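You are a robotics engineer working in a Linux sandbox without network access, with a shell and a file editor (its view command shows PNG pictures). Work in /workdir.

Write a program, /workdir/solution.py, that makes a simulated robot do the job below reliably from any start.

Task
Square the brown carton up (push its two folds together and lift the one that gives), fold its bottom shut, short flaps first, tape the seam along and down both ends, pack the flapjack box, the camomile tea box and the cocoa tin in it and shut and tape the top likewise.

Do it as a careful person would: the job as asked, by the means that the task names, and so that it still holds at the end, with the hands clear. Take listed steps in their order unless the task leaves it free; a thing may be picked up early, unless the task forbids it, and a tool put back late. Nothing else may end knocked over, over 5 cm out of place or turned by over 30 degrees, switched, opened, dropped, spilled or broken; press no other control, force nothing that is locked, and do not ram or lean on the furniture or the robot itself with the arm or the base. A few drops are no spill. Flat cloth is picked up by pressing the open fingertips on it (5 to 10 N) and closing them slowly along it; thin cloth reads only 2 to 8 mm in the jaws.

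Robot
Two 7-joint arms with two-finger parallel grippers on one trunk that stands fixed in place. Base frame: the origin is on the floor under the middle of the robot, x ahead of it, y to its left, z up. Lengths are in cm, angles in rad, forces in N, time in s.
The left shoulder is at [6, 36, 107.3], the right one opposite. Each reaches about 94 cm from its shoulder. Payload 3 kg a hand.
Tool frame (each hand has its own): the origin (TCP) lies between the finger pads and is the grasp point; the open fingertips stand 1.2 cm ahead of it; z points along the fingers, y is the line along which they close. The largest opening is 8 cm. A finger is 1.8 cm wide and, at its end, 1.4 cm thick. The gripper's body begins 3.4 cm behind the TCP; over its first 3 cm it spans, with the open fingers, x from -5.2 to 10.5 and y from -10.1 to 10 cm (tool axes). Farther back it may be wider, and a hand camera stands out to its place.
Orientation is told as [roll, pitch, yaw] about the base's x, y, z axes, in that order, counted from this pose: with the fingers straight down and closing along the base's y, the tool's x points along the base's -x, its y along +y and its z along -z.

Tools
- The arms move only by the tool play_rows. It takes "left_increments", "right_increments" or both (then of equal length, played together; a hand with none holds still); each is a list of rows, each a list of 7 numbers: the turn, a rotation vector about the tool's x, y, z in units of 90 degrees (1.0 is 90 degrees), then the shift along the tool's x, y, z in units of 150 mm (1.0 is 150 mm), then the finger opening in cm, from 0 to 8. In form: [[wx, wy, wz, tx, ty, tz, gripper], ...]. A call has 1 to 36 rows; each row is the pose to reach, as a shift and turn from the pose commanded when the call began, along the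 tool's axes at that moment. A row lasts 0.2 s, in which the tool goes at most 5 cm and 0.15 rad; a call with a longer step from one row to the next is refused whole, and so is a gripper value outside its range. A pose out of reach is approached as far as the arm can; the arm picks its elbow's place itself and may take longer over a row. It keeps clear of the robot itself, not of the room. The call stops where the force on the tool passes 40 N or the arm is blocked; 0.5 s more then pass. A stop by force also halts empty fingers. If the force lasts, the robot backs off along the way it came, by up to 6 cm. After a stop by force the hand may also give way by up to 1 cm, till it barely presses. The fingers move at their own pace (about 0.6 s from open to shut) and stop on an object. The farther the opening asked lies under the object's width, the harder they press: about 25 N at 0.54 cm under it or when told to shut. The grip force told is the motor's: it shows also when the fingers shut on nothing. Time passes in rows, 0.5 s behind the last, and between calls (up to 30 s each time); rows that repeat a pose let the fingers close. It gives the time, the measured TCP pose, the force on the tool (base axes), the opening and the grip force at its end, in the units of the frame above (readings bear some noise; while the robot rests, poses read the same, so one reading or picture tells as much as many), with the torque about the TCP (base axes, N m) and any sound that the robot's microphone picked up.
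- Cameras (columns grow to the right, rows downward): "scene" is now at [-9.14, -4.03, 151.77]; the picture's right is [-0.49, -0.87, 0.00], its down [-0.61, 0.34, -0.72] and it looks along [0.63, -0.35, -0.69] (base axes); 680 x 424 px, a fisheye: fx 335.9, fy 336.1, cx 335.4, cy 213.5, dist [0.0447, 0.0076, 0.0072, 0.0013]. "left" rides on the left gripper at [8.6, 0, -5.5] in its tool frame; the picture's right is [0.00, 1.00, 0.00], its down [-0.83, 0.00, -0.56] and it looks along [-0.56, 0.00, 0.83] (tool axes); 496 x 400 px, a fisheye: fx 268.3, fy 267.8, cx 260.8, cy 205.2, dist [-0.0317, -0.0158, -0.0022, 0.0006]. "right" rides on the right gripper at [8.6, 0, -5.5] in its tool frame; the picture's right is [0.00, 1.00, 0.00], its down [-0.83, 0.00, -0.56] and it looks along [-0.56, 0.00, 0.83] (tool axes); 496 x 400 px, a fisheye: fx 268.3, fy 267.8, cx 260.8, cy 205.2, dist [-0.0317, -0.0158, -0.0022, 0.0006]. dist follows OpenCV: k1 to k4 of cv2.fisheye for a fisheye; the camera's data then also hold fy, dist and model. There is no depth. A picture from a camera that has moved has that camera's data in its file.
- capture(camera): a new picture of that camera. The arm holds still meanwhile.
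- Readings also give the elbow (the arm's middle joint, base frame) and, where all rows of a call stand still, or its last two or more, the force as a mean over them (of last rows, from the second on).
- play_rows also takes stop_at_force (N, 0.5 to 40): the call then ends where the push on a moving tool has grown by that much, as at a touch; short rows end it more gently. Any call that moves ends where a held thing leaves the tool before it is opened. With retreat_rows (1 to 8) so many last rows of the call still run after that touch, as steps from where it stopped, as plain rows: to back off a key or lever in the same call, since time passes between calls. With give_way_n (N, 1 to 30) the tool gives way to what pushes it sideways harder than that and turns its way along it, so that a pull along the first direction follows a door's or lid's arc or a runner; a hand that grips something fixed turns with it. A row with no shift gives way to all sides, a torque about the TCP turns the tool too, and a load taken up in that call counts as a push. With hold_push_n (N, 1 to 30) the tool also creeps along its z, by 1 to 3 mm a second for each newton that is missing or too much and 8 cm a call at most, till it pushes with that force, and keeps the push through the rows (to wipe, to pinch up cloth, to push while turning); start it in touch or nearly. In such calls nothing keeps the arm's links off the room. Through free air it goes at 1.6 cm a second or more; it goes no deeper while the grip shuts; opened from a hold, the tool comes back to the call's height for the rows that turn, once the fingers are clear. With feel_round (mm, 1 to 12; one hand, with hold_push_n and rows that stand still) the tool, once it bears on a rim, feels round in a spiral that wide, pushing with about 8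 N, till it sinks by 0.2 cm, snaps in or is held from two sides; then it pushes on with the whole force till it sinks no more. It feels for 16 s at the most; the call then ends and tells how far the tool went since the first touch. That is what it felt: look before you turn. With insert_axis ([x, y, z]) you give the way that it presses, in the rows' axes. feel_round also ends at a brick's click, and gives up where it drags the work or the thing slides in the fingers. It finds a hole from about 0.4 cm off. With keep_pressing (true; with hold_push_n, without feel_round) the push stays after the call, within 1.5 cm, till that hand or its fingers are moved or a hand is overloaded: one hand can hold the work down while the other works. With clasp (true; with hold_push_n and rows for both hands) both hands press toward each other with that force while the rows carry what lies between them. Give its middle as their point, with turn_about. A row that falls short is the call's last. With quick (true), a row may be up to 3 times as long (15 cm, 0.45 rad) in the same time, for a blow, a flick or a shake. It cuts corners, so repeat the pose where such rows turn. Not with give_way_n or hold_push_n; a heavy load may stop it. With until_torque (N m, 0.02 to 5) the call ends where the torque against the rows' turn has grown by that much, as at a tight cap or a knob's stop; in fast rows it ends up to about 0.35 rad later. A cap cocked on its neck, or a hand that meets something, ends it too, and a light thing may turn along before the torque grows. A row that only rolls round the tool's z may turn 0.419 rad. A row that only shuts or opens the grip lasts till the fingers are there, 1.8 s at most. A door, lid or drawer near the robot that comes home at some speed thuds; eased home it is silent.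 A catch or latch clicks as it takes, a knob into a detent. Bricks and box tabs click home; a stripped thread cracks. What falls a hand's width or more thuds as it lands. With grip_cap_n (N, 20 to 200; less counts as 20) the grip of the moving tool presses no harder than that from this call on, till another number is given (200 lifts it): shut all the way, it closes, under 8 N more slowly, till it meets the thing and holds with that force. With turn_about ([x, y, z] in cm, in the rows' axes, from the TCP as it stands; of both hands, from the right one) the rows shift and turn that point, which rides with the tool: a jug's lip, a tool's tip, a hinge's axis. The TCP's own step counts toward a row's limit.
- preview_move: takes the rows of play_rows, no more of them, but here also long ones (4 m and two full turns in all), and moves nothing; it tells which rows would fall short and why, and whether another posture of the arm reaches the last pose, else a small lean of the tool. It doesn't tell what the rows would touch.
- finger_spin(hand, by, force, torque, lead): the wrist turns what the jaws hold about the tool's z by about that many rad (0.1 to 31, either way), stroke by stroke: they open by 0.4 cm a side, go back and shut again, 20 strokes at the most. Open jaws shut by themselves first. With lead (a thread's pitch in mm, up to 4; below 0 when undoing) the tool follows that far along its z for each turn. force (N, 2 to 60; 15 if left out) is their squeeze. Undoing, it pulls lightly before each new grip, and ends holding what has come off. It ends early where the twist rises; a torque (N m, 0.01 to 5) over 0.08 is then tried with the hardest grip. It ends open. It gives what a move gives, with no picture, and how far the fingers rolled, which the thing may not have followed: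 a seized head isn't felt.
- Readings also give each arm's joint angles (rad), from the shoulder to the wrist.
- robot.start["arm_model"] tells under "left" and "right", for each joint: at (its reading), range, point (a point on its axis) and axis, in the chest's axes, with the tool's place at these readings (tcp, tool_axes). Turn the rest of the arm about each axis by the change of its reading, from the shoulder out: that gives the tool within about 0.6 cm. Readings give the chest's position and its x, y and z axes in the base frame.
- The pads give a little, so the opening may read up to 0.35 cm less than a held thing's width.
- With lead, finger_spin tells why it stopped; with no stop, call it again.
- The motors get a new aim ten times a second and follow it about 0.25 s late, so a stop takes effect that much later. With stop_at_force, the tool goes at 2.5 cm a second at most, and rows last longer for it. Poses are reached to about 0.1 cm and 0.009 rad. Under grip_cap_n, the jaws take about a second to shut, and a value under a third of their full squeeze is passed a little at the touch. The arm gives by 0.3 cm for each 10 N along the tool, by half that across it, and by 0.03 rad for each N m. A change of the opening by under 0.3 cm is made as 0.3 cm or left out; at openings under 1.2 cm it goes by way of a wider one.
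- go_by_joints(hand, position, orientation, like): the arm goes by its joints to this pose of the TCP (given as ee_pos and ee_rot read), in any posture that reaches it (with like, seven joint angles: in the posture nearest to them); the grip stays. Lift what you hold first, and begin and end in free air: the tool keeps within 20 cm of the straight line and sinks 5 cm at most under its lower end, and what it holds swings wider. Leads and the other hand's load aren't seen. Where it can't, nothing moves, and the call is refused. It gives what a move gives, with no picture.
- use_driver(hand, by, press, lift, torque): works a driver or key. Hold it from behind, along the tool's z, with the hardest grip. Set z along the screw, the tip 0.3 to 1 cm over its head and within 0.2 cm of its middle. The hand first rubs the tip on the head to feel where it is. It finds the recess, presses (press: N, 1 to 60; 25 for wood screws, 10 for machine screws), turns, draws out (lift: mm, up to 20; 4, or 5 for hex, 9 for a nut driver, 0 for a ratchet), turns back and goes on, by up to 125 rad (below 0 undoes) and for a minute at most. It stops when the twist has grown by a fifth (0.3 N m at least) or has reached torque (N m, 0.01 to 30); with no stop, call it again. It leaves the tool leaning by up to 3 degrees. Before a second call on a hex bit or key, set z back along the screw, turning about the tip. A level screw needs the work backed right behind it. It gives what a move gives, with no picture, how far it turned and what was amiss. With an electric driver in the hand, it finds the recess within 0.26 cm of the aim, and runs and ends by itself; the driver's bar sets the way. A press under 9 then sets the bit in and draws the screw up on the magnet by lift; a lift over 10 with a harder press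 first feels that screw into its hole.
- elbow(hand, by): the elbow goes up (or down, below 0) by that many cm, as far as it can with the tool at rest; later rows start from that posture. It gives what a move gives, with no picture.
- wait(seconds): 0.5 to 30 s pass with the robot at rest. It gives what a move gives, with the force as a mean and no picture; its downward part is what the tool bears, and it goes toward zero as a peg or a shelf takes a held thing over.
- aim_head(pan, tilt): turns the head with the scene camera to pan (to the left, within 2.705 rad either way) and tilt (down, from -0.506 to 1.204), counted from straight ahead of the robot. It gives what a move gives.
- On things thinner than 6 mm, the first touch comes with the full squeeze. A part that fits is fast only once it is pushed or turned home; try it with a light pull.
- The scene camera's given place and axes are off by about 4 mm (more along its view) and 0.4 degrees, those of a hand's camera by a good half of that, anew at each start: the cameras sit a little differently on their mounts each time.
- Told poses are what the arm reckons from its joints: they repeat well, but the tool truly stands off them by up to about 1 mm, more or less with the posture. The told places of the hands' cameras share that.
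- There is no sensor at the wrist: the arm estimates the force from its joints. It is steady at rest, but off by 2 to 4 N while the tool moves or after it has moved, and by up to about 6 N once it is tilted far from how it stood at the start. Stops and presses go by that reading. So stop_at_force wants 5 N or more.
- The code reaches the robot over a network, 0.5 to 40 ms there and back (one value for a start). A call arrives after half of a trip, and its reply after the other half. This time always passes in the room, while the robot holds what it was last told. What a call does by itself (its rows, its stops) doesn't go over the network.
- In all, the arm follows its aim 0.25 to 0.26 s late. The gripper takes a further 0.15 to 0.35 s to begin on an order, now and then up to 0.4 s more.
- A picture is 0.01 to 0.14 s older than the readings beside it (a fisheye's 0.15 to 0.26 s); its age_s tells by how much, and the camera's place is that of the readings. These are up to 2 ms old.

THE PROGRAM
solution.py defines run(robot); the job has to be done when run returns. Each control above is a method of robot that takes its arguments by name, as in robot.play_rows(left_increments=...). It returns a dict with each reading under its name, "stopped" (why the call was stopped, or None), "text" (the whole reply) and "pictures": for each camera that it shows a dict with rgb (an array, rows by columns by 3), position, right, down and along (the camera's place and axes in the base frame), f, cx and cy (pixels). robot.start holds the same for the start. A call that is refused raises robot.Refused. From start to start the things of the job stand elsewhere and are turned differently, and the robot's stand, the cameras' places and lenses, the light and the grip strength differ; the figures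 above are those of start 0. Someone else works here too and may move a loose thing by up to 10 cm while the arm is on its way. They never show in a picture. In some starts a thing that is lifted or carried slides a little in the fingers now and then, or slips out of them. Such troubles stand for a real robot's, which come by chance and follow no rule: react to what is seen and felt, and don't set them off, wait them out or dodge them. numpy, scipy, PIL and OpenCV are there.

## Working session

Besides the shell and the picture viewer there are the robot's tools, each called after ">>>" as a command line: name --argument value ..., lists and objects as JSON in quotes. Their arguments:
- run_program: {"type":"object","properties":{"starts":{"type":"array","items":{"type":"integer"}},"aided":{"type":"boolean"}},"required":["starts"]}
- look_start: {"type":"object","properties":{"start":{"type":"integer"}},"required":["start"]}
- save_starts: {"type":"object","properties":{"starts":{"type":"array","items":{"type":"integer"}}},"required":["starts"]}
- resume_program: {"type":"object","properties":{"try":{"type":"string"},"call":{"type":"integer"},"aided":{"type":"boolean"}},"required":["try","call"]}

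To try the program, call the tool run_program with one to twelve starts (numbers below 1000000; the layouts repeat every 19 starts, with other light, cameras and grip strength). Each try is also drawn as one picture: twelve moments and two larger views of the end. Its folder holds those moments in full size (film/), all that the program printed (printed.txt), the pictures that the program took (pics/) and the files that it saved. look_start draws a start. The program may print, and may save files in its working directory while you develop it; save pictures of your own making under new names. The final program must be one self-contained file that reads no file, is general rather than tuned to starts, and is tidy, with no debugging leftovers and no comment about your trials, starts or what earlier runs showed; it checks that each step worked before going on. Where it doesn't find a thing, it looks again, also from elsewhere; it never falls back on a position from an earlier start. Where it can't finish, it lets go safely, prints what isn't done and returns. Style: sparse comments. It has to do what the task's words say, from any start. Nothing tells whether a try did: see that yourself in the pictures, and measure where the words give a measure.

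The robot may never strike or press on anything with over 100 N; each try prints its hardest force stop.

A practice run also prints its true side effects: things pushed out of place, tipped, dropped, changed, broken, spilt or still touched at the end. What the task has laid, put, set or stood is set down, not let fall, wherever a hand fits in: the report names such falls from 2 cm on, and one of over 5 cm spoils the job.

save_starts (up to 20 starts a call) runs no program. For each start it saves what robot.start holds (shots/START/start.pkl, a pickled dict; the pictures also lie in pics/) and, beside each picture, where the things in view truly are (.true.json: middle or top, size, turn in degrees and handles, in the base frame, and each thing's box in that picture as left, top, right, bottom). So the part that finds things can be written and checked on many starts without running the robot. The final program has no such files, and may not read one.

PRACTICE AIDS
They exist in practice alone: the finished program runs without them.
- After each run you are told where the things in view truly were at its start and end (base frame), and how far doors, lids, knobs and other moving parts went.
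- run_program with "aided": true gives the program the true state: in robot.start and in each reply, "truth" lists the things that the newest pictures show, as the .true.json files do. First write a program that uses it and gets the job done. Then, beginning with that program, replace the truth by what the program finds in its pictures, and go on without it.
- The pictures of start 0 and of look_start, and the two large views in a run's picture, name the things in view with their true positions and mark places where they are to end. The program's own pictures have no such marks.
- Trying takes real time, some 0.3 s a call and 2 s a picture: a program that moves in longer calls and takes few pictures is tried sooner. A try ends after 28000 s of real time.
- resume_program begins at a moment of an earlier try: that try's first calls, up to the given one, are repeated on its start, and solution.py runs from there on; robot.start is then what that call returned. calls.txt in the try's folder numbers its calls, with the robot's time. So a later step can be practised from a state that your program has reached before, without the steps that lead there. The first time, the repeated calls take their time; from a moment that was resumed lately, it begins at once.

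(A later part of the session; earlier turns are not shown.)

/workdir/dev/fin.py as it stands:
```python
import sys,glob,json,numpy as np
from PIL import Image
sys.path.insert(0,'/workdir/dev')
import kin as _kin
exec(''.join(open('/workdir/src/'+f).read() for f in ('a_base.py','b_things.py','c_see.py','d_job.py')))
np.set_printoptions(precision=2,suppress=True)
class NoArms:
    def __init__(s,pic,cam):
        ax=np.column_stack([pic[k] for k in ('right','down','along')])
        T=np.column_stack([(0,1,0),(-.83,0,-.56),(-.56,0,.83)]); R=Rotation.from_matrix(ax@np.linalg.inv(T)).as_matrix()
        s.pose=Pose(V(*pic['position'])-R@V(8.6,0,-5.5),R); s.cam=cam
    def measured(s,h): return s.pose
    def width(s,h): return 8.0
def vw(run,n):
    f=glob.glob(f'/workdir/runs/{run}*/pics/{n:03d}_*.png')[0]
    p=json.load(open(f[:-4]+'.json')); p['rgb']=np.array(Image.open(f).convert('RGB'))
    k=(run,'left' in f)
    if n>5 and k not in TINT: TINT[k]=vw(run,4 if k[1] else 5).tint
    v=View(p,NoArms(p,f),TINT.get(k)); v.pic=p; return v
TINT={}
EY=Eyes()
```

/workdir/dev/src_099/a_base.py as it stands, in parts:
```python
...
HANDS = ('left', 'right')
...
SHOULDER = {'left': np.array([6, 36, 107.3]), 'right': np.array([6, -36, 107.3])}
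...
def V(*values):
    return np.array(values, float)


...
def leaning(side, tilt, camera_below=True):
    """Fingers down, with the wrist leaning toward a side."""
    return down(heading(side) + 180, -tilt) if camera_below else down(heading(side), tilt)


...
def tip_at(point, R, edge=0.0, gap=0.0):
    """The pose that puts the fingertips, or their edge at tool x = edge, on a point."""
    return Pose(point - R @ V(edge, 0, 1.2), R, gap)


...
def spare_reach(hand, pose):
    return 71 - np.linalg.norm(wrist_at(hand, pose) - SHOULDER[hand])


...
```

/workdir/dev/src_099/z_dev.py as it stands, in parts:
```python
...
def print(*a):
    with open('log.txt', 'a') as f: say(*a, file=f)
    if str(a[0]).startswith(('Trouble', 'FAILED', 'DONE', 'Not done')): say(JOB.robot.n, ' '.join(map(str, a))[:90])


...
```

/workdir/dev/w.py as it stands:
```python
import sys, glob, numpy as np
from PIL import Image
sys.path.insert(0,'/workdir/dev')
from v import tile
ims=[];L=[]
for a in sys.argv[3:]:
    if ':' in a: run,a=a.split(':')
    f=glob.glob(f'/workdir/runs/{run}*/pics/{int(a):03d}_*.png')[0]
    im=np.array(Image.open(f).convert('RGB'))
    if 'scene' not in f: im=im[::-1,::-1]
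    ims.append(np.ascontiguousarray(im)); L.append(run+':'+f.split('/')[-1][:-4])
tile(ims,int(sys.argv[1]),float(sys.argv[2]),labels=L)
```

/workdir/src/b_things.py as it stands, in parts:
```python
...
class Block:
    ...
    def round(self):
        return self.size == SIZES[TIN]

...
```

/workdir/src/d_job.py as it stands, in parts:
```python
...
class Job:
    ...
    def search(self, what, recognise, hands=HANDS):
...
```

>>> run_program --starts '[123,124,125,126,127,128,129,130,131,132,133,134]'

```text
start 123: the program ran to its end; ended at 964 s after 446 calls; force stops 0; side effects: none; picture: runs/103_start123/film.png
truly, at the start (base frame, cm): brown carton middle [62.1, -13.9, 74.2], turned -63.0 degrees; flapjack box middle [66.4, 19.1, 76.1], turned -92.0 degrees; brown carton inside top [57.7, -16.2, 81.8], turned -63.0 degrees; camomile tea box middle [84.0, 7.3, 76.4], turned -19.0 degrees; cocoa tin middle [60.7, 6.6, 76.8], turned -69.0 degrees; brown carton back bottom flap middle [60.5, -31.6, 75.1], turned to 0.0 degrees (shut 90.0, open 0.0); brown carton back wall middle [68.9, -27.3, 75.1], turned to 178.0 degrees (shut 90.0, open 0.0); brown carton front bottom flap middle [53.8, -18.2, 74.2], turned to 0.0 degrees (shut 90.0, open 0.0); brown carton left bottom flap middle [52.5, -14.9, 74.8], turned to 0.0 degrees (shut 90.0, open 0.0); brown carton left wall middle [60.5, -10.8, 74.8], turned to 2.0 degrees (shut 90.0, open 0.0); brown carton back top flap middle [77.3, -23.1, 75.1], turned to 0.0 degrees (shut 90.0, open 0.0); brown carton front top flap middle [70.5, -9.7, 74.2], turned to 0.0 degrees (shut 90.0, open 0.0); brown carton left top flap middle [68.6, -6.7, 74.8], turned to 0.0 degrees (shut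 90.0, open 0.0); red tape gun middle [81.3, -53.6, 76.9], turned 1.0 degrees
truly, at the end (base frame, cm): brown carton middle [59.2, -9.9, 79.7], turned 149.0 degrees; brown carton right top flap middle [56.7, 0.8, 84.9], turned to 89.9 degrees (shut 90.0, open 0.0); brown carton back top flap middle [64.6, 0.3, 85.3], turned to 90.2 degrees (shut 90.0, open 0.0); brown carton right wall middle [53.4, 2.7, 79.7], turned to 87.5 degrees (shut 90.0, open 0.0); brown carton back wall middle [66.6, 3.6, 79.7], turned to 92.5 degrees (shut 90.0, open 0.0); brown carton front top flap middle [61.2, -6.6, 85.3], turned to 90.2 degrees (shut 90.0, open 0.0); brown carton left top flap middle [69.1, -7.1, 84.9], turned to 89.9 degrees (shut 90.0, open 0.0); red tape gun middle [81.1, -53.2, 76.9], turned 2.0 degrees
truly, parts that move: brown carton back bottom flap turns from 90 (shut) to 0 (open) degrees: 0 at the start, -5.4 to 90.3 on the way, 90 at the end; brown carton back wall turns from 90 (shut) to 0 (open) degrees: 178 at the start, 89 to 178 on the way, 92.5 at the end; brown carton front bottom flap turns from 90 (shut) to 0 (open) degrees: 0 at the start, -1.7 to 90.3 on the way, 90 at the end; brown carton left bottom flap turns from 90 (shut) to 0 (open) degrees: 0 at the start, 0 to 109.8 on the way, 89.7 at the end; brown carton left wall turns from 90 (shut) to 0 (open) degrees: 2 at the start, 2 to 91 on the way, 87.5 at the end; brown carton back top flap turns from 90 (shut) to 0 (open) degrees: 0 at the start, -114.5 to 90.3 on the way, 90.2 at the end; brown carton front top flap turns from 90 (shut) to 0 (open) degrees: 0 at the start, -113.9 to 90.3 on the way, 90.2 at the end; brown carton left top flap turns from 90 (shut) to 0 (open) degrees: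 0 at the start, 0 to 112 on the way, 89.9 at the end
The carton is packed and taped.

start 124: the program ran to its end; ended at 983 s after 457 calls; force stops 0; side effects: none; picture: runs/103_start124/film.png
truly, at the start (base frame, cm): brown carton middle [65.6, -16.6, 74.2], turned -49.0 degrees; flapjack box middle [65.9, 16.4, 76.1], turned -119.0 degrees; brown carton inside top [61.9, -19.8, 81.8], turned -49.0 degrees; camomile tea box middle [84.3, 19.2, 76.4], turned 94.0 degrees; cocoa tin middle [54.3, 3.8, 76.8], turned -53.0 degrees; brown carton left bottom flap middle [56.5, -19.8, 74.8], turned to 0.0 degrees (shut 90.0, open 0.0); brown carton front bottom flap middle [58.5, -22.7, 74.2], turned to 0.0 degrees (shut 90.0, open 0.0); brown carton left wall middle [63.3, -13.9, 74.8], turned to 2.0 degrees (shut 90.0, open 0.0); brown carton back bottom flap middle [68.3, -34.1, 75.1], turned to 0.0 degrees (shut 90.0, open 0.0); brown carton back wall middle [75.4, -28.0, 75.1], turned to 178.0 degrees (shut 90.0, open 0.0); brown carton left top flap middle [70.2, -8.1, 74.8], turned to 0.0 degrees (shut 90.0, open 0.0); brown carton front top flap middle [72.7, -10.5, 74.2], turned to 0.0 degrees (shut 90.0, open 0.0); brown carton back top flap middle [82.5, -21.8, 75.1], turned to 0.0 degrees (shut 90.0, open 0.0); red tape gun middle [70.5, -53.4, 76.9], turned 2.0 degrees
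truly, at the end (base frame, cm): brown carton middle [58.5, -9.7, 79.7], turned 151.0 degrees; brown carton right top flap middle [55.6, 0.9, 84.9], turned to 89.9 degrees (shut 90.0, open 0.0); brown carton back top flap middle [63.6, 0.6, 85.3], turned to 90.2 degrees (shut 90.0, open 0.0); brown carton right wall middle [52.2, 2.6, 79.7], turned to 87.5 degrees (shut 90.0, open 0.0); brown carton back wall middle [65.4, 4.0, 79.7], turned to 92.5 degrees (shut 90.0, open 0.0); red tape gun middle [70.6, -53.5, 76.9], turned 3.0 degrees; brown carton front top flap middle [60.3, -6.4, 85.3], turned to 90.2 degrees (shut 90.0, open 0.0); brown carton left top flap middle [68.3, -6.6, 84.9], turned to 89.9 degrees (shut 90.0, open 0.0)
truly, parts that move: brown carton left bottom flap turns from 90 (shut) to 0 (open) degrees: 0 at the start, 0 to 109.7 on the way, 89.7 at the end; brown carton front bottom flap turns from 90 (shut) to 0 (open) degrees: 0 at the start, -1.5 to 90.3 on the way, 90 at the end; brown carton left wall turns from 90 (shut) to 0 (open) degrees: 2 at the start, 2 to 90.9 on the way, 87.5 at the end; brown carton back bottom flap turns from 90 (shut) to 0 (open) degrees: 0 at the start, -5 to 90.3 on the way, 90 at the end; brown carton back wall turns from 90 (shut) to 0 (open) degrees: 178 at the start, 89.1 to 178 on the way, 92.5 at the end; brown carton left top flap turns from 90 (shut) to 0 (open) degrees: 0 at the start, 0 to 112.2 on the way, 89.9 at the end; brown carton front top flap turns from 90 (shut) to 0 (open) degrees: 0 at the start, -114.2 to 90.3 on the way, 90.2 at the end; brown carton back top flap turns from 90 (shut) to 0 (open) degrees: 0 at the start, -113.9 to 90.3 on the way, 90.2 at the end
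Trouble: the left hand missed its hold
The carton is packed and taped.

start 125: the program ran to its end; ended at 787 s after 568 calls; force stops 0; side effects: none; picture: runs/103_start125/film.png
truly, at the start (base frame, cm): brown carton middle [71.4, -21.0, 74.2], turned -87.0 degrees; flapjack box middle [63.8, 0.1, 76.1], turned 18.0 degrees; brown carton inside top [66.5, -21.3, 81.8], turned -87.0 degrees; camomile tea box middle [66.4, 20.3, 76.4], turned -8.0 degrees; cocoa tin middle [81.1, -2.2, 76.8], turned 77.0 degrees; brown carton front bottom flap middle [62.1, -21.5, 74.2], turned to 0.0 degrees (shut 90.0, open 0.0); brown carton left bottom flap middle [62.3, -18.0, 74.8], turned to 0.0 degrees (shut 90.0, open 0.0); brown carton back bottom flap middle [62.8, -36.4, 75.1], turned to 0.0 degrees (shut 90.0, open 0.0); brown carton left wall middle [71.3, -17.5, 74.8], turned to 2.0 degrees (shut 90.0, open 0.0); brown carton back wall middle [72.1, -36.0, 75.1], turned to 178.0 degrees (shut 90.0, open 0.0)
truly, at the end (base frame, cm): brown carton middle [71.4, -21.0, 74.2], turned -87.0 degrees; flapjack box middle [59.1, 32.8, 76.1], turned 90.0 degrees; brown carton inside top [66.5, -21.3, 81.8], turned -87.0 degrees; camomile tea box middle [68.7, 32.9, 76.4], turned -90.0 degrees; cocoa tin middle [90.5, -4.1, 76.8], turned 84.0 degrees; brown carton back bottom flap middle [62.8, -36.4, 75.1], turned to 0.0 degrees (shut 90.0, open 0.0); brown carton back wall middle [72.1, -36.0, 75.1], turned to 178.0 degrees (shut 90.0, open 0.0); brown carton front bottom flap middle [62.1, -21.5, 74.2], turned to 0.0 degrees (shut 90.0, open 0.0); brown carton left bottom flap middle [62.3, -18.0, 74.8], turned to 0.0 degrees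 (shut 90.0, open 0.0); brown carton back top flap middle [81.5, -35.6, 75.1], turned to 0.0 degrees (shut 90.0, open 0.0); brown carton left wall middle [71.3, -17.5, 74.8], turned to 2.0 degrees (shut 90.0, open 0.0); red tape gun middle [82.5, -57.7, 76.9], turned 33.0 degrees
truly, parts that move: brown carton front bottom flap turns from 90 (shut) to 0 (open) degrees: 0 at the start, 0 to 0 on the way, 0 at the end; brown carton left bottom flap turns from 90 (shut) to 0 (open) degrees: 0 at the start, 0 to 0 on the way, 0 at the end; brown carton back bottom flap turns from 90 (shut) to 0 (open) degrees: 0 at the start, 0 to 0 on the way, 0 at the end; brown carton left wall turns from 90 (shut) to 0 (open) degrees: 2 at the start, 2 to 2 on the way, 2 at the end; brown carton back wall turns from 90 (shut) to 0 (open) degrees: 178 at the start, 178 to 178 on the way, 178 at the end; brown carton back top flap turns from 90 (shut) to 0 (open) degrees: 0 at the start, 0 to 0 on the way, 0 at the end; brown carton left top flap turns from 90 (shut) to 0 (open) degrees: 0 at the start, 0 to 0 on the way, 0 at the end; brown carton front top flap turns from 90 (shut) to 0 (open) degrees: 0 at the start, 0 to 0 on the way, 0 at the end
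Trouble: the left hand missed its hold
Trouble: the left hand fell short
Trouble: the left hand fell short
Trouble: the left hand fell short
Trouble: the left hand fell short
Trouble: the left hand fell short
Trouble: the left hand fell short
Trouble: the table is not clear
Trouble: the left hand fell short
Trouble: the left hand fell short
Trouble: the left hand fell short
Trouble: the left hand fell short
Trouble: the left hand fell short
Trouble: the left hand fell short
Trouble: the left hand fell short
Trouble: the left hand fell short
Trouble: the left hand fell short
Trouble: the table is not clear
Trouble: the left hand fell short
Trouble: the left hand fell short
Trouble: the left hand fell short
Trouble: the left hand fell short
Trouble: the left hand fell short
Trouble: the left hand fell short
Trouble: the left hand fell short
Trouble: the left hand fell short
Trouble: the left hand fell short
Trouble: the table is not clear
Trouble: the left hand fell short
Trouble: the left hand fell short
Trouble: the left hand fell short
Trouble: the left hand fell short
Trouble: the left hand fell short
Trouble: the left hand fell short
Trouble: the left hand fell short
Trouble: the left hand fell short
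Trouble: the left hand fell short
Trouble: the table is not clear
Trouble: the left hand fell short
Trouble: the left hand fell short
Trouble: the left hand fell short
Trouble: the left hand fell short
Trouble: the left hand fell short
Trouble: the left hand fell short
Trouble: the left hand fell short
Trouble: the left hand fell short
Trouble: the left hand fell short
Trouble: the table is not clear
Trouble: the left hand fell short
Trouble: the left hand fell short
Trouble: the left hand fell short
Trouble: the left hand fell short
Trouble: the left hand fell short
Trouble: the left hand fell short
Trouble: the left hand fell short
Trouble: the left hand fell short
Trouble: the left hand fell short
Trouble: the table is not clear
Not done: clear the table; square the carton up; shut and tape the bottom; turn the carton over; open its top; pack the three things; raise the top flaps; shut and tape the top; put the tape gun back

start 126: the program ran to its end; ended at 991 s after 455 calls; force stops 0; side effects: none; picture: runs/103_start126/film.png
truly, at the start (base frame, cm): brown carton middle [70.3, -23.4, 74.2], turned -65.0 degrees; flapjack box middle [79.1, 17.5, 76.1], turned 79.0 degrees; brown carton inside top [65.8, -25.6, 81.8], turned -65.0 degrees; camomile tea box middle [83.0, -2.9, 76.4], turned 4.0 degrees; cocoa tin middle [60.0, 7.1, 76.8], turned 84.0 degrees; brown carton left bottom flap middle [60.7, -24.1, 74.8], turned to 0.0 degrees (shut 90.0, open 0.0); brown carton front bottom flap middle [61.8, -27.4, 74.2], turned to 0.0 degrees (shut 90.0, open 0.0); brown carton back bottom flap middle [68.1, -41.0, 75.1], turned to 0.0 degrees (shut 90.0, open 0.0); brown carton left wall middle [68.8, -20.3, 74.8], turned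 to 2.0 degrees (shut 90.0, open 0.0); brown carton back wall middle [76.6, -37.0, 75.1], turned to 178.0 degrees (shut 90.0, open 0.0); brown carton left top flap middle [76.9, -16.5, 74.8], turned to 0.0 degrees (shut 90.0, open 0.0)
truly, at the end (base frame, cm): brown carton middle [59.9, -10.4, 79.7], turned 155.0 degrees; brown carton right top flap middle [56.3, 0.0, 84.9], turned to 89.9 degrees (shut 90.0, open 0.0); brown carton back top flap middle [64.3, 0.3, 85.3], turned to 90.2 degrees (shut 90.0, open 0.0); brown carton back wall middle [65.9, 3.8, 79.7], turned to 92.4 degrees (shut 90.0, open 0.0); brown carton right wall middle [52.8, 1.5, 79.7], turned to 87.6 degrees (shut 90.0, open 0.0); brown carton front top flap middle [61.6, -6.9, 85.3], turned to 90.2 degrees (shut 90.0, open 0.0); brown carton left top flap middle [69.5, -6.6, 84.9], turned to 89.9 degrees (shut 90.0, open 0.0); red tape gun middle [78.4, -55.7, 76.9], turned -1.0 degrees
truly, parts that move: brown carton left bottom flap turns from 90 (shut) to 0 (open) degrees: 0 at the start, 0 to 110.6 on the way, 89.7 at the end; brown carton front bottom flap turns from 90 (shut) to 0 (open) degrees: 0 at the start, -1.5 to 90.3 on the way, 90 at the end; brown carton back bottom flap turns from 90 (shut) to 0 (open) degrees: 0 at the start, -5.4 to 90.3 on the way, 90 at the end; brown carton left wall turns from 90 (shut) to 0 (open) degrees: 2 at the start, 2 to 90.1 on the way, 87.6 at the end; brown carton back wall turns from 90 (shut) to 0 (open) degrees: 178 at the start, 89.9 to 178 on the way, 92.4 at the end; brown carton left top flap turns from 90 (shut) to 0 (open) degrees: 0 at the start, 0 to 114 on the way, 89.9 at the end; brown carton back top flap turns from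 90 (shut) to 0 (open) degrees: 0 at the start, -113.5 to 90.3 on the way, 90.2 at the end; brown carton front top flap turns from 90 (shut) to 0 (open) degrees: 0 at the start, -114 to 90.3 on the way, 90.2 at the end
The carton is packed and taped.

start 127: the program ran to its end; ended at 1034 s after 482 calls; force stops 1, the hardest at 42 N; side effects: none; picture: runs/103_start127/film.png
truly, at the start (base frame, cm): brown carton middle [69.9, -29.0, 74.2], turned -114.0 degrees; flapjack box middle [72.1, 4.7, 76.1], turned 23.0 degrees; brown carton inside top [65.4, -27.0, 81.8], turned -114.0 degrees; camomile tea box middle [86.3, -1.0, 76.4], turned 114.0 degrees; cocoa tin middle [59.4, -2.5, 76.8], turned 23.0 degrees; brown carton back bottom flap middle [55.3, -38.9, 75.1], turned to 0.0 degrees (shut 90.0, open 0.0); brown carton front bottom flap middle [61.3, -25.2, 74.2], turned to 0.0 degrees (shut 90.0, open 0.0); brown carton back wall middle [63.9, -42.7, 75.1], turned to 178.0 degrees (shut 90.0, open 0.0); brown carton left bottom flap middle [63.1, -22.2, 74.8], turned to 0.0 degrees (shut 90.0, open 0.0); folded teal shorts middle [65.5, 77.8, 76.4], turned -89.0 degrees; folded teal shorts middle [64.9, 77.0, 74.8], turned -91.0 degrees
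truly, at the end (base frame, cm): brown carton middle [59.5, -10.6, 79.7], turned 155.0 degrees; brown carton right top flap middle [55.9, -0.3, 84.9], turned to 89.9 degrees (shut 90.0, open 0.0); brown carton back top flap middle [63.8, 0.1, 85.3], turned to 90.2 degrees (shut 90.0, open 0.0); brown carton back wall middle [65.4, 3.6, 79.7], turned to 92.5 degrees (shut 90.0, open 0.0); brown carton right wall middle [52.3, 1.2, 79.7], turned to 87.5 degrees (shut 90.0, open 0.0); brown carton front top flap middle [61.1, -7.2, 85.3], turned to 90.2 degrees (shut 90.0, open 0.0); brown carton left top flap middle [69.1, -6.8, 84.9], turned to 89.9 degrees (shut 90.0, open 0.0)
truly, parts that move: brown carton back bottom flap turns from 90 (shut) to 0 (open) degrees: 0 at the start, -5.4 to 90.3 on the way, 90 at the end; brown carton front bottom flap turns from 90 (shut) to 0 (open) degrees: 0 at the start, -1.4 to 90.3 on the way, 90 at the end; brown carton back wall turns from 90 (shut) to 0 (open) degrees: 178 at the start, 88.9 to 178 on the way, 92.5 at the end; brown carton left bottom flap turns from 90 (shut) to 0 (open) degrees: 0 at the start, 0 to 110 on the way, 89.7 at the end; brown carton back top flap turns from 90 (shut) to 0 (open) degrees: 0 at the start, -113.6 to 90.3 on the way, 90.2 at the end; brown carton left wall turns from 90 (shut) to 0 (open) degrees: 2 at the start, 2 to 91.1 on the way, 87.5 at the end; brown carton front top flap turns from 90 (shut) to 0 (open) degrees: 0 at the start, -116.7 to 90.3 on the way, 90.2 at the end; brown carton left top flap turns from 90 (shut) to 0 (open) degrees: 0 at the start, -0.6 to 110.3 on the way, 89.9 at the end
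Trouble: stopped in row 25 (right hand): the force on the tool passed its limit at 42 N (the readings are from after the stop); the commanded pose is now the measured one
The carton is packed and taped.

start 128: the program ran to its end; ended at 959 s after 446 calls; force stops 0; side effects: none; picture: runs/103_start128/film.png
truly, at the start (base frame, cm): brown carton middle [58.9, -23.8, 74.2], turned -91.0 degrees; flapjack box middle [71.9, 21.9, 76.1], turned 86.0 degrees; brown carton inside top [54.0, -23.7, 81.8], turned -91.0 degrees; camomile tea box middle [74.1, 4.0, 76.4], turned -5.0 degrees; cocoa tin middle [60.5, -6.9, 76.8], turned -68.0 degrees; brown carton back bottom flap middle [49.2, -38.6, 75.1], turned to 0.0 degrees (shut 90.0, open 0.0); brown carton back wall middle [58.6, -38.8, 75.1], turned to 178.0 degrees (shut 90.0, open 0.0); brown carton left bottom flap middle [50.0, -20.1, 74.8], turned to 0.0 degrees (shut 90.0, open 0.0); brown carton back top flap middle [68.0, -39.0, 75.1], turned to 0.0 degrees (shut 90.0, open 0.0); brown carton front bottom flap middle [49.5, -23.6, 74.2], turned to 0.0 degrees (shut 90.0, open 0.0); brown carton left wall middle [59.0, -20.3, 74.8], turned to 2.0 degrees (shut 90.0, open 0.0); brown carton front top flap middle [68.3, -24.0, 74.2], turned to 0.0 degrees (shut 90.0, open 0.0); brown carton left top flap middle [68.0, -20.5, 74.8], turned to 0.0 degrees (shut 90.0, open 0.0)
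truly, at the end (base frame, cm): brown carton middle [59.1, -10.6, 79.7], turned 152.0 degrees; brown carton right top flap middle [56.0, -0.1, 84.9], turned to 89.9 degrees (shut 90.0, open 0.0); brown carton back top flap middle [64.0, -0.1, 85.3], turned to 90.2 degrees (shut 90.0, open 0.0); brown carton right wall middle [52.6, 1.6, 79.7], turned to 87.6 degrees (shut 90.0, open 0.0); brown carton back wall middle [65.8, 3.2, 79.7], turned to 92.4 degrees (shut 90.0, open 0.0); brown carton front top flap middle [60.9, -7.2, 85.3], turned to 90.2 degrees (shut 90.0, open 0.0); brown carton left top flap middle [68.9, -7.3, 84.9], turned to 89.9 degrees (shut 90.0, open 0.0)
truly, parts that move: brown carton back bottom flap turns from 90 (shut) to 0 (open) degrees: 0 at the start, -6 to 90.3 on the way, 90 at the end; brown carton back wall turns from 90 (shut) to 0 (open) degrees: 178 at the start, 89.1 to 178 on the way, 92.4 at the end; brown carton left bottom flap turns from 90 (shut) to 0 (open) degrees: 0 at the start, 0 to 107.2 on the way, 89.7 at the end; brown carton back top flap turns from 90 (shut) to 0 (open) degrees: 0 at the start, -112.2 to 90.3 on the way, 90.2 at the end; brown carton front bottom flap turns from 90 (shut) to 0 (open) degrees: 0 at the start, -1.4 to 90.3 on the way, 90 at the end; brown carton left wall turns from 90 (shut) to 0 (open) degrees: 2 at the start, 2 to 90.9 on the way, 87.6 at the end; brown carton front top flap turns from 90 (shut) to 0 (open) degrees: 0 at the start, -113.7 to 90.3 on the way, 90.2 at the end; brown carton left top flap turns from 90 (shut) to 0 (open) degrees: 0 at the start, 0 to 111.8 on the way, 89.9 at the end
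The carton is packed and taped.

start 129: the program ran to its end; ended at 992 s after 452 calls; force stops 0; side effects: none; picture: runs/103_start129/film.png
truly, at the start (base frame, cm): brown carton middle [66.1, -29.8, 74.2], turned -98.0 degrees; flapjack box middle [69.5, -5.8, 76.1], turned 68.0 degrees; brown carton inside top [61.2, -29.1, 81.8], turned -98.0 degrees; camomile tea box middle [83.6, 8.1, 76.4], turned 13.0 degrees; cocoa tin middle [71.1, 6.5, 76.8], turned -6.0 degrees; brown carton left bottom flap middle [57.7, -25.1, 74.8], turned to 0.0 degrees (shut 90.0, open 0.0); brown carton front bottom flap middle [56.8, -28.5, 74.2], turned to 0.0 degrees (shut 90.0, open 0.0); brown carton back bottom flap middle [54.7, -43.3, 75.1], turned to 0.0 degrees (shut 90.0, open 0.0); brown carton left wall middle [66.6, -26.3, 74.8], turned to 2.0 degrees (shut 90.0, open 0.0); brown carton back wall middle [64.0, -44.6, 75.1], turned to 178.0 degrees (shut 90.0, open 0.0); brown carton left top flap middle [75.5, -27.6, 74.8], turned to 0.0 degrees (shut 90.0, open 0.0); brown carton front top flap middle [75.4, -31.1, 74.2], turned to 0.0 degrees (shut 90.0, open 0.0); brown carton back top flap middle [73.3, -46.0, 75.1], turned to 0.0 degrees (shut 90.0, open 0.0)
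truly, at the end (base frame, cm): brown carton middle [58.6, -9.5, 79.7], turned 148.0 degrees; brown carton right top flap middle [56.2, 1.2, 84.9], turned to 89.9 degrees (shut 90.0, open 0.0); brown carton back top flap middle [64.1, 0.6, 85.3], turned to 90.2 degrees (shut 90.0, open 0.0); brown carton right wall middle [52.9, 3.1, 79.7], turned to 87.4 degrees (shut 90.0, open 0.0); brown carton back wall middle [66.2, 3.9, 79.7], turned to 92.6 degrees (shut 90.0, open 0.0); brown carton front top flap middle [60.6, -6.3, 85.3], turned to 90.2 degrees (shut 90.0, open 0.0); brown carton left top flap middle [68.5, -6.9, 84.9], turned to 89.9 degrees (shut 90.0, open 0.0)
truly, parts that move: brown carton left bottom flap turns from 90 (shut) to 0 (open) degrees: 0 at the start, 0 to 107.8 on the way, 89.7 at the end; brown carton front bottom flap turns from 90 (shut) to 0 (open) degrees: 0 at the start, -1.3 to 90.3 on the way, 90 at the end; brown carton back bottom flap turns from 90 (shut) to 0 (open) degrees: 0 at the start, -6 to 90.3 on the way, 90 at the end; brown carton left wall turns from 90 (shut) to 0 (open) degrees: 2 at the start, 2 to 91 on the way, 87.4 at the end; brown carton back wall turns from 90 (shut) to 0 (open) degrees: 178 at the start, 89 to 178 on the way, 92.6 at the end; brown carton left top flap turns from 90 (shut) to 0 (open) degrees: 0 at the start, 0 to 110.6 on the way, 89.9 at the end; brown carton front top flap turns from 90 (shut) to 0 (open) degrees: 0 at the start, -114 to 90.3 on the way, 90.2 at the end; brown carton back top flap turns from 90 (shut) to 0 (open) degrees: 0 at the start, -113.2 to 90.3 on the way, 90.2 at the end
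The carton is packed and taped.

start 130: the program ran to its end; ended at 992 s after 461 calls; force stops 0; side effects: none; picture: runs/103_start130/film.png
truly, at the start (base frame, cm): brown carton middle [69.0, -30.2, 74.2], turned -85.0 degrees; flapjack box middle [69.4, -3.5, 76.1], turned 75.0 degrees; brown carton inside top [64.0, -30.7, 81.8], turned -85.0 degrees; camomile tea box middle [69.4, 13.3, 76.4], turned -134.0 degrees; cocoa tin middle [53.3, -3.2, 76.8], turned 31.0 degrees; brown carton back bottom flap middle [61.0, -46.0, 75.1], turned to 0.0 degrees (shut 90.0, open 0.0); brown carton front bottom flap middle [59.6, -31.1, 74.2], turned to 0.0 degrees (shut 90.0, open 0.0); brown carton left bottom flap middle [59.7, -27.5, 74.8], turned to 0.0 degrees (shut 90.0, open 0.0); brown carton back wall middle [70.4, -45.1, 75.1], turned to 178.0 degrees (shut 90.0, open 0.0); brown carton left wall middle [68.7, -26.7, 74.8], turned to 2.0 degrees (shut 90.0, open 0.0); brown carton back top flap middle [79.7, -44.2, 75.1], turned to 0.0 degrees (shut 90.0, open 0.0)
truly, at the end (base frame, cm): brown carton middle [59.1, -9.7, 79.7], turned 146.0 degrees; brown carton right top flap middle [57.2, 1.1, 84.9], turned to 89.9 degrees (shut 90.0, open 0.0); brown carton back top flap middle [65.1, 0.2, 85.3], turned to 90.2 degrees (shut 90.0, open 0.0); brown carton right wall middle [54.0, 3.2, 79.7], turned to 87.6 degrees (shut 90.0, open 0.0); brown carton back wall middle [67.3, 3.4, 79.7], turned to 92.4 degrees (shut 90.0, open 0.0); brown carton front top flap middle [61.3, -6.5, 85.3], turned to 90.2 degrees (shut 90.0, open 0.0); brown carton left top flap middle [69.2, -7.4, 84.9], turned to 89.9 degrees (shut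 90.0, open 0.0)
truly, parts that move: brown carton back bottom flap turns from 90 (shut) to 0 (open) degrees: 0 at the start, -4.9 to 90.3 on the way, 90 at the end; brown carton front bottom flap turns from 90 (shut) to 0 (open) degrees: 0 at the start, -1.4 to 90.3 on the way, 90 at the end; brown carton left bottom flap turns from 90 (shut) to 0 (open) degrees: 0 at the start, 0 to 111.2 on the way, 89.7 at the end; brown carton back wall turns from 90 (shut) to 0 (open) degrees: 178 at the start, 88.8 to 178 on the way, 92.4 at the end; brown carton left wall turns from 90 (shut) to 0 (open) degrees: 2 at the start, 2 to 91.2 on the way, 87.6 at the end; brown carton back top flap turns from 90 (shut) to 0 (open) degrees: 0 at the start, -114.2 to 90.3 on the way, 90.2 at the end; brown carton front top flap turns from 90 (shut) to 0 (open) degrees: 0 at the start, -115.6 to 90.3 on the way, 90.2 at the end; brown carton left top flap turns from 90 (shut) to 0 (open) degrees: 0 at the start, 0 to 113 on the way, 89.9 at the end
The carton is packed and taped.

start 131: the program ran to its end; ended at 972 s after 456 calls; force stops 0; side effects: none; picture: runs/103_start131/film.png
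truly, at the start (base frame, cm): flapjack box middle [59.2, 14.5, 76.1], turned -151.0 degrees; brown carton inside top [72.8, -17.6, 81.8], turned -132.0 degrees; camomile tea box middle [76.8, 4.7, 76.4], turned 124.0 degrees; cocoa tin middle [56.4, -13.4, 76.8], turned -89.0 degrees; brown carton back bottom flap middle [59.5, -25.8, 75.1], turned to 0.0 degrees (shut 90.0, open 0.0); brown carton right bottom flap middle [57.5, -28.7, 74.4], turned to -0.0 degrees (shut 90.0, open 0.0); brown carton back wall middle [66.5, -32.1, 75.1], turned to 178.0 degrees (shut 90.0, open 0.0); brown carton front bottom flap middle [69.5, -14.6, 74.2], turned to 0.0 degrees (shut 90.0, open 0.0); brown carton left bottom flap middle [72.1, -12.3, 74.8], turned to 0.0 degrees (shut 90.0, open 0.0); brown carton back top flap middle [73.6, -38.3, 75.1], turned to 0.0 degrees (shut 90.0, open 0.0); brown carton left wall middle [78.8, -18.2, 74.8], turned to 2.0 degrees (shut 90.0, open 0.0); brown carton front top flap middle [83.5, -27.1, 74.2], turned to 0.0 degrees (shut 90.0, open 0.0); brown carton left top flap middle [85.5, -24.2, 74.8], turned to 0.0 degrees (shut 90.0, open 0.0)
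truly, at the end (base frame, cm): brown carton middle [58.2, -9.3, 79.7], turned 153.0 degrees; brown carton right top flap middle [54.8, 1.1, 84.9], turned to 89.8 degrees (shut 90.0, open 0.0); brown carton back top flap middle [62.8, 1.2, 85.3], turned to 90.2 degrees (shut 90.0, open 0.0); brown carton back wall middle [64.5, 4.7, 79.7], turned to 92.4 degrees (shut 90.0, open 0.0); brown carton right wall middle [51.4, 2.7, 79.7], turned to 87.6 degrees (shut 90.0, open 0.0); brown carton front top flap middle [59.9, -5.9, 85.3], turned to 90.2 degrees (shut 90.0, open 0.0); brown carton left top flap middle [67.9, -5.8, 84.9], turned to 89.8 degrees (shut 90.0, open 0.0); red tape gun middle [70.0, -63.3, 76.9], turned -15.0 degrees
truly, parts that move: brown carton back bottom flap turns from 90 (shut) to 0 (open) degrees: 0 at the start, -5.1 to 90.3 on the way, 90 at the end; brown carton right bottom flap turns from 90 (shut) to 0 (open) degrees: -0 at the start, -0 to 108.9 on the way, 89.7 at the end; brown carton back wall turns from 90 (shut) to 0 (open) degrees: 178 at the start, 89.4 to 178 on the way, 92.4 at the end; brown carton front bottom flap turns from 90 (shut) to 0 (open) degrees: 0 at the start, -1.5 to 90.3 on the way, 90 at the end; brown carton left bottom flap turns from 90 (shut) to 0 (open) degrees: 0 at the start, 0 to 109.7 on the way, 89.7 at the end; brown carton back top flap turns from 90 (shut) to 0 (open) degrees: 0 at the start, -111.7 to 90.3 on the way, 90.2 at the end; brown carton left wall turns from 90 (shut) to 0 (open) degrees: 2 at the start, 2 to 90.6 on the way, 87.6 at the end; brown carton front top flap turns from 90 (shut) to 0 (open) degrees: 0 at the start, -115.3 to 90.3 on the way, 90.2 at the end
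The carton is packed and taped.

start 132: the program ran to its end; ended at 972 s after 449 calls; force stops 0; side effects: none; picture: runs/103_start132/film.png
truly, at the start (base frame, cm): brown carton middle [64.1, -24.8, 74.2], turned -67.0 degrees; flapjack box middle [66.6, 19.4, 76.1], turned 26.0 degrees; brown carton inside top [59.5, -26.7, 81.8], turned -67.0 degrees; camomile tea box middle [82.1, 7.9, 76.4], turned -139.0 degrees; cocoa tin middle [69.7, 4.4, 76.8], turned -72.0 degrees; brown carton left bottom flap middle [54.5, -25.1, 74.8], turned to 0.0 degrees (shut 90.0, open 0.0); brown carton front bottom flap middle [55.5, -28.5, 74.2], turned to 0.0 degrees (shut 90.0, open 0.0); brown carton back bottom flap middle [61.4, -42.3, 75.1], turned to 0.0 degrees (shut 90.0, open 0.0); brown carton left wall middle [62.7, -21.6, 74.8], turned to 2.0 degrees (shut 90.0, open 0.0); brown carton back wall middle [70.0, -38.6, 75.1], turned to 178.0 degrees (shut 90.0, open 0.0); brown carton left top flap middle [71.0, -18.0, 74.8], turned to 0.0 degrees (shut 90.0, open 0.0)
truly, at the end (base frame, cm): brown carton middle [59.0, -9.3, 79.7], turned 152.0 degrees; brown carton right top flap middle [55.8, 1.2, 84.9], turned to 89.9 degrees (shut 90.0, open 0.0); brown carton back top flap middle [63.8, 1.2, 85.3], turned to 90.2 degrees (shut 90.0, open 0.0); brown carton right wall middle [52.4, 2.9, 79.7], turned to 87.4 degrees (shut 90.0, open 0.0); brown carton back wall middle [65.6, 4.6, 79.7], turned to 92.6 degrees (shut 90.0, open 0.0); brown carton front top flap middle [60.7, -5.9, 85.3], turned to 90.2 degrees (shut 90.0, open 0.0); brown carton left top flap middle [68.7, -5.9, 84.9], turned to 89.9 degrees (shut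 90.0, open 0.0); red tape gun middle [74.6, -58.1, 76.9], turned 17.0 degrees
truly, parts that move: brown carton left bottom flap turns from 90 (shut) to 0 (open) degrees: 0 at the start, 0 to 110.8 on the way, 89.7 at the end; brown carton front bottom flap turns from 90 (shut) to 0 (open) degrees: 0 at the start, -1.5 to 90.3 on the way, 90 at the end; brown carton back bottom flap turns from 90 (shut) to 0 (open) degrees: 0 at the start, -5 to 90.3 on the way, 90 at the end; brown carton left wall turns from 90 (shut) to 0 (open) degrees: 2 at the start, 2 to 90.7 on the way, 87.4 at the end; brown carton back wall turns from 90 (shut) to 0 (open) degrees: 178 at the start, 89.3 to 178 on the way, 92.6 at the end; brown carton left top flap turns from 90 (shut) to 0 (open) degrees: 0 at the start, 0 to 111.4 on the way, 89.9 at the end; brown carton back top flap turns from 90 (shut) to 0 (open) degrees: 0 at the start, -113.4 to 90.3 on the way, 90.2 at the end; brown carton front top flap turns from 90 (shut) to 0 (open) degrees: 0 at the start, -113.8 to 90.3 on the way, 90.2 at the end
Trouble: a thing slipped out of the left hand
The carton is packed and taped.

start 133: the program ran to its end; ended at 990 s after 453 calls; force stops 0; side effects: none; picture: runs/103_start133/film.png
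truly, at the start (base frame, cm): brown carton middle [73.9, -19.0, 74.2], turned -99.0 degrees; flapjack box middle [78.9, 4.9, 76.1], turned 88.0 degrees; brown carton inside top [69.0, -18.3, 81.8], turned -99.0 degrees; camomile tea box middle [89.8, 18.7, 76.4], turned 162.0 degrees; cocoa tin middle [64.2, 3.4, 76.8], turned -133.0 degrees; brown carton back bottom flap middle [62.4, -32.4, 75.1], turned to 0.0 degrees (shut 90.0, open 0.0); brown carton right bottom flap middle [62.2, -35.9, 74.4], turned to -0.0 degrees (shut 90.0, open 0.0); brown carton front bottom flap middle [64.6, -17.6, 74.2], turned to 0.0 degrees (shut 90.0, open 0.0); brown carton left bottom flap middle [65.5, -14.2, 74.8], turned to 0.0 degrees (shut 90.0, open 0.0); brown carton back wall middle [71.6, -33.8, 75.1], turned to 178.0 degrees (shut 90.0, open 0.0); brown carton left wall middle [74.4, -15.5, 74.8], turned to 2.0 degrees (shut 90.0, open 0.0); brown carton back top flap middle [80.9, -35.2, 75.1], turned to 0.0 degrees (shut 90.0, open 0.0)
truly, at the end (base frame, cm): brown carton middle [58.9, -8.9, 79.7], turned 146.0 degrees; brown carton right top flap middle [56.8, 1.9, 84.9], turned to 89.9 degrees (shut 90.0, open 0.0); brown carton back top flap middle [64.7, 1.1, 85.3], turned to 90.2 degrees (shut 90.0, open 0.0); brown carton right wall middle [53.5, 3.9, 79.7], turned to 87.4 degrees (shut 90.0, open 0.0); brown carton back wall middle [66.8, 4.2, 79.7], turned to 92.6 degrees (shut 90.0, open 0.0); brown carton front top flap middle [61.0, -5.7, 85.3], turned to 90.2 degrees (shut 90.0, open 0.0); red tape gun middle [76.2, -55.4, 76.9], turned 17.0 degrees; brown carton left top flap middle [68.9, -6.5, 84.9], turned to 89.9 degrees (shut 90.0,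 open 0.0)
truly, parts that move: brown carton back bottom flap turns from 90 (shut) to 0 (open) degrees: 0 at the start, -5.5 to 90.3 on the way, 90 at the end; brown carton right bottom flap turns from 90 (shut) to 0 (open) degrees: -0 at the start, -0 to 110.1 on the way, 89.8 at the end; brown carton front bottom flap turns from 90 (shut) to 0 (open) degrees: 0 at the start, -1.5 to 90.3 on the way, 90 at the end; brown carton left bottom flap turns from 90 (shut) to 0 (open) degrees: 0 at the start, 0 to 109.3 on the way, 89.7 at the end; brown carton back wall turns from 90 (shut) to 0 (open) degrees: 178 at the start, 89 to 178 on the way, 92.6 at the end; brown carton left wall turns from 90 (shut) to 0 (open) degrees: 2 at the start, 2 to 91 on the way, 87.4 at the end; brown carton back top flap turns from 90 (shut) to 0 (open) degrees: 0 at the start, -113.6 to 90.3 on the way, 90.2 at the end; brown carton left top flap turns from 90 (shut) to 0 (open) degrees: 0 at the start, 0 to 113.2 on the way, 89.9 at the end
The carton is packed and taped.

start 134: the program ran to its end; ended at 975 s after 445 calls; force stops 0; side effects: none; picture: runs/103_start134/film.png
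truly, at the start (base frame, cm): brown carton middle [66.6, -15.1, 74.2], turned -87.0 degrees; flapjack box middle [71.8, 6.3, 76.1], turned 152.0 degrees; brown carton inside top [61.7, -15.3, 81.8], turned -87.0 degrees; camomile tea box middle [86.4, 13.5, 76.4], turned -152.0 degrees; cocoa tin middle [60.6, 16.3, 76.8], turned 78.0 degrees; brown carton back bottom flap middle [58.1, -30.5, 75.1], turned to 0.0 degrees (shut 90.0, open 0.0); brown carton back wall middle [67.5, -30.0, 75.1], turned to 178.0 degrees (shut 90.0, open 0.0); brown carton back top flap middle [76.8, -29.5, 75.1], turned to 0.0 degrees (shut 90.0, open 0.0); brown carton front bottom flap middle [57.3, -15.6, 74.2], turned to 0.0 degrees (shut 90.0, open 0.0); brown carton left bottom flap middle [57.5, -12.0, 74.8], turned to 0.0 degrees (shut 90.0, open 0.0); brown carton left wall middle [66.4, -11.5, 74.8], turned to 2.0 degrees (shut 90.0, open 0.0); brown carton front top flap middle [76.0, -14.5, 74.2], turned to 0.0 degrees (shut 90.0, open 0.0); brown carton left top flap middle [75.4, -11.0, 74.8], turned to 0.0 degrees (shut 90.0, open 0.0)
truly, at the end (base frame, cm): brown carton middle [58.8, -9.6, 79.7], turned 151.0 degrees; brown carton right top flap middle [55.8, 0.9, 84.9], turned to 89.9 degrees (shut 90.0, open 0.0); brown carton back top flap middle [63.7, 0.8, 85.3], turned to 90.2 degrees (shut 90.0, open 0.0); brown carton right wall middle [52.4, 2.6, 79.7], turned to 87.4 degrees (shut 90.0, open 0.0); brown carton back wall middle [65.6, 4.2, 79.7], turned to 92.6 degrees (shut 90.0, open 0.0); brown carton front top flap middle [60.6, -6.3, 85.3], turned to 90.2 degrees (shut 90.0, open 0.0); brown carton left top flap middle [68.6, -6.4, 84.9],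 turned to 89.9 degrees (shut 90.0, open 0.0); red tape gun middle [82.0, -57.9, 76.9], turned 28.0 degrees
truly, parts that move: brown carton back bottom flap turns from 90 (shut) to 0 (open) degrees: 0 at the start, -5.1 to 90.3 on the way, 90 at the end; brown carton back wall turns from 90 (shut) to 0 (open) degrees: 178 at the start, 89.1 to 178 on the way, 92.6 at the end; brown carton back top flap turns from 90 (shut) to 0 (open) degrees: 0 at the start, -112.7 to 90.3 on the way, 90.2 at the end; brown carton front bottom flap turns from 90 (shut) to 0 (open) degrees: 0 at the start, -1.4 to 90.3 on the way, 90 at the end; brown carton left bottom flap turns from 90 (shut) to 0 (open) degrees: 0 at the start, 0 to 111.7 on the way, 89.7 at the end; brown carton left wall turns from 90 (shut) to 0 (open) degrees: 2 at the start, 2 to 90.9 on the way, 87.4 at the end; brown carton front top flap turns from 90 (shut) to 0 (open) degrees: 0 at the start, -116.2 to 90.3 on the way, 90.2 at the end; brown carton left top flap turns from 90 (shut) to 0 (open) degrees: 0 at the start, 0 to 111.4 on the way, 89.9 at the end
The carton is packed and taped.
```

```bash
cd /workdir
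cat > dev/moves.py <<'EOF'
import glob,re,numpy as np
for f in sorted(glob.glob('/workdir/runs/*/log.txt')):
    last={}; gripped=None; stage=''
    for l in open(f):
        if l.startswith('=='): stage=l.split()[1]
        m=re.search(r'(\d+) item .*\| true (\w+) \(([-\d.]+),([-\d.]+)\)',l)
        g=re.search(r'grip left ([\d.]+)',l)
        if g and float(g[1])>1 and last: last.pop(cur,None)
        if m:
            cur=m[2]; p=np.array([float(m[3]),float(m[4])])
            if cur in last and np.linalg.norm(p-last[cur])>2.5:
                print(f.split('/')[-2],stage,m[1],cur,last[cur],p,'d%.1f'%np.linalg.norm(p-last[cur]),'L%.0f R%.0f'%(np.hypot(*(p-(6,36))),np.hypot(*(p-(6,-36)))))
            last[cur]=p
EOF
python dev/moves.py | tail -60
python - <<'EOF'
exec(open('/workdir/dev/fin.py').read())
p=V(90.5,-4.1,79.6)
for h in HANDS:
    print(h,[(t,round(spare_reach(h,tip_at(p,leaning(SHOULDER[h]-p,t),0.9)),2)) for t in (30,38,44,48,52,56)])
EOF
python dev/w.py 4 0.8 103_start125:4 $(ls runs/103_start125/pics | grep png | sed -n '6,12p' | cut -c1-3 | tr '\n' ' ')
```

```text
063_start11 1 18 camo [66.4 20.3] [61.5 12.6] d9.1 L60 R74
063_start8 1 17 flap [73.8 20.5] [67.5 14.3] d8.8 L65 R79
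064_start13 1 35 camo [86.3 -1. ] [78.1  2.8] d9.0 L79 R82
065_start6 1 35 camo [92. 15.] [83.4 17.2] d8.9 L80 R94
066_start16 1 38 flap [69.4 -3.5] [77.5  2.2] d9.9 L79 R81
066_start6 1 35 camo [92. 15.] [83.4 17.2] d8.9 L80 R94
067_start6 1 35 camo [92. 15.] [83.4 17.2] d8.9 L80 R94
068_start7 1 9 coco [51.3 10.5] [52.3  3.8] d6.8 L56 R61
068_start9 7 360 flap [66.5 32.8] [58.1 34.7] d8.6 L52 R88
069_start24 1 19 camo [78.5 18.8] [84.1 22.8] d6.9 L79 R98
069_start24 1 62 flap [80.8  0.2] [73.2  3.9] d8.5 L74 R78
069_start25 1 35 camo [92. 15.] [83.5 17.2] d8.8 L80 R94
069_start27 1 29 coco [67.7  6.4] [70.8 12.4] d6.8 L69 R81
069_start29 1 35 camo [84.3 19.2] [75.6 21. ] d8.9 L71 R90
069_start37 1 42 coco [69.7  4.4] [64.8  8.1] d6.1 L65 R74
070_start23 1 19 camo [78.7 17.1] [85.1  9.9] d9.6 L83 R91
070_start24 1 37 flap [80.8  0.2] [72.8  4. ] d8.9 L74 R78
070_start30 1 43 flap [63.9  0. ] [69.5 -3.2] d6.4 L75 R71
070_start32 1 37 camo [86.3 -1. ] [78.2  2.9] d9.0 L79 R82
070_start32 6 298 camo [67.2 26.2] [61.4 27. ] d5.9 L56 R84
070_start33 6 309 flap [75.1 32.9] [69.2 36.1] d6.7 L63 R96
073_start39 6 323 coco [65.6 32.8] [64.9 23.7] d9.1 L60 R84
073_start43 1 37 flap [80.8  0.2] [73.   3.8] d8.6 L74 R78
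073_start43 6 347 camo [75.  33.5] [79.1 36.6] d5.1 L73 R103
073_start44 1 37 camo [92. 15.] [83.3 17.1] d8.9 L80 R94
073_start49 6 266 coco [78.6 33.2] [78.3 27.6] d5.6 L73 R96
076_start50 1 18 flap [79.1 17.5] [73.3 21.8] d7.2 L69 R89
076_start65 1 30 coco [67.7  6.4] [61.3 14. ] d9.9 L60 R75
076_start66 1 40 coco [60.7  6.6] [67.9  9.1] d7.6 L67 R77
076_start70 1 37 camo [86.3 -1. ] [78.2  2.8] d8.9 L79 R82
076_start70 6 424 camo [69.2 23.1] [60.4 24.8] d9.0 L56 R82
085_start66 1 31 coco [60.7  6.6] [57.3  2.2] d5.6 L61 R64
085_start68 6 329 camo [68.9 33.1] [66.8 23.6] d9.7 L62 R85
085_start70 1 37 camo [86.3 -1. ] [78.2  2.7] d8.9 L80 R82
085_start73 1 30 coco [53.3 -3.2] [ 54. -11.] d7.8 L67 R54
085_start74 6 327 camo [75.  33.3] [68.9 33.6] d6.1 L63 R94
086_start74 1 29 camo [76.8  4.7] [73.1 10.8] d7.1 L72 R82
090_start81 1 37 flap [80.8  0.2] [73.   3.9] d8.6 L74 R78
090_start82 1 37 camo [92. 15.] [83.4 17.1] d8.9 L80 R94
090_start82 6 324 flap [78.3 33. ] [71.9 37. ] d7.5 L66 R98
090_start89 1 37 camo [86.3 -1. ] [78.2  2.7] d8.9 L80 R82
090_start90 6 310 flap [75.  32.9] [67.5 35.1] d7.8 L62 R94
091_start96 6 1279 flap [75.1 32.9] [71.1 38.3] d6.7 L65 R99
098_start100 1 37 flap [80.8  0.2] [72.9  4. ] d8.8 L74 R78
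098_start101 1 37 camo [92.  15.1] [83.3 17.1] d8.9 L80 R94
098_start101 6 422 flap [78.3 33.1] [72.8 30.3] d6.2 L67 R94
098_start104 1 29 camo [84.   7.3] [76.2  6.7] d7.8 L76 R82
098_start108 1 37 camo [86.3 -1. ] [73.7  6.9] d14.9 L74 R80
098_start110 1 29 camo [83.6  8.1] [84.1 13.5] d5.4 L81 R92
100_start119 1 40 flap [80.8  0.2] [73.2  3.8] d8.4 L75 R78
102_start114 1 18 camo [89.8 18.7] [86.4 26. ] d8.1 L81 R102
102_start119 1 37 flap [80.8  0.2] [72.8  4. ] d8.9 L74 R78
left [(30, np.float64(-5.6)), (38, np.float64(-4.17)), (44, np.float64(-3.45)), (48, np.float64(-3.15)), (52, np.float64(-3.0)), (56, np.float64(-3.0))]
right [(30, np.float64(-2.44)), (38, np.float64(-1.02)), (44, np.float64(-0.33)), (48, np.float64(-0.05)), (52, np.float64(0.08)), (56, np.float64(0.06))]
```

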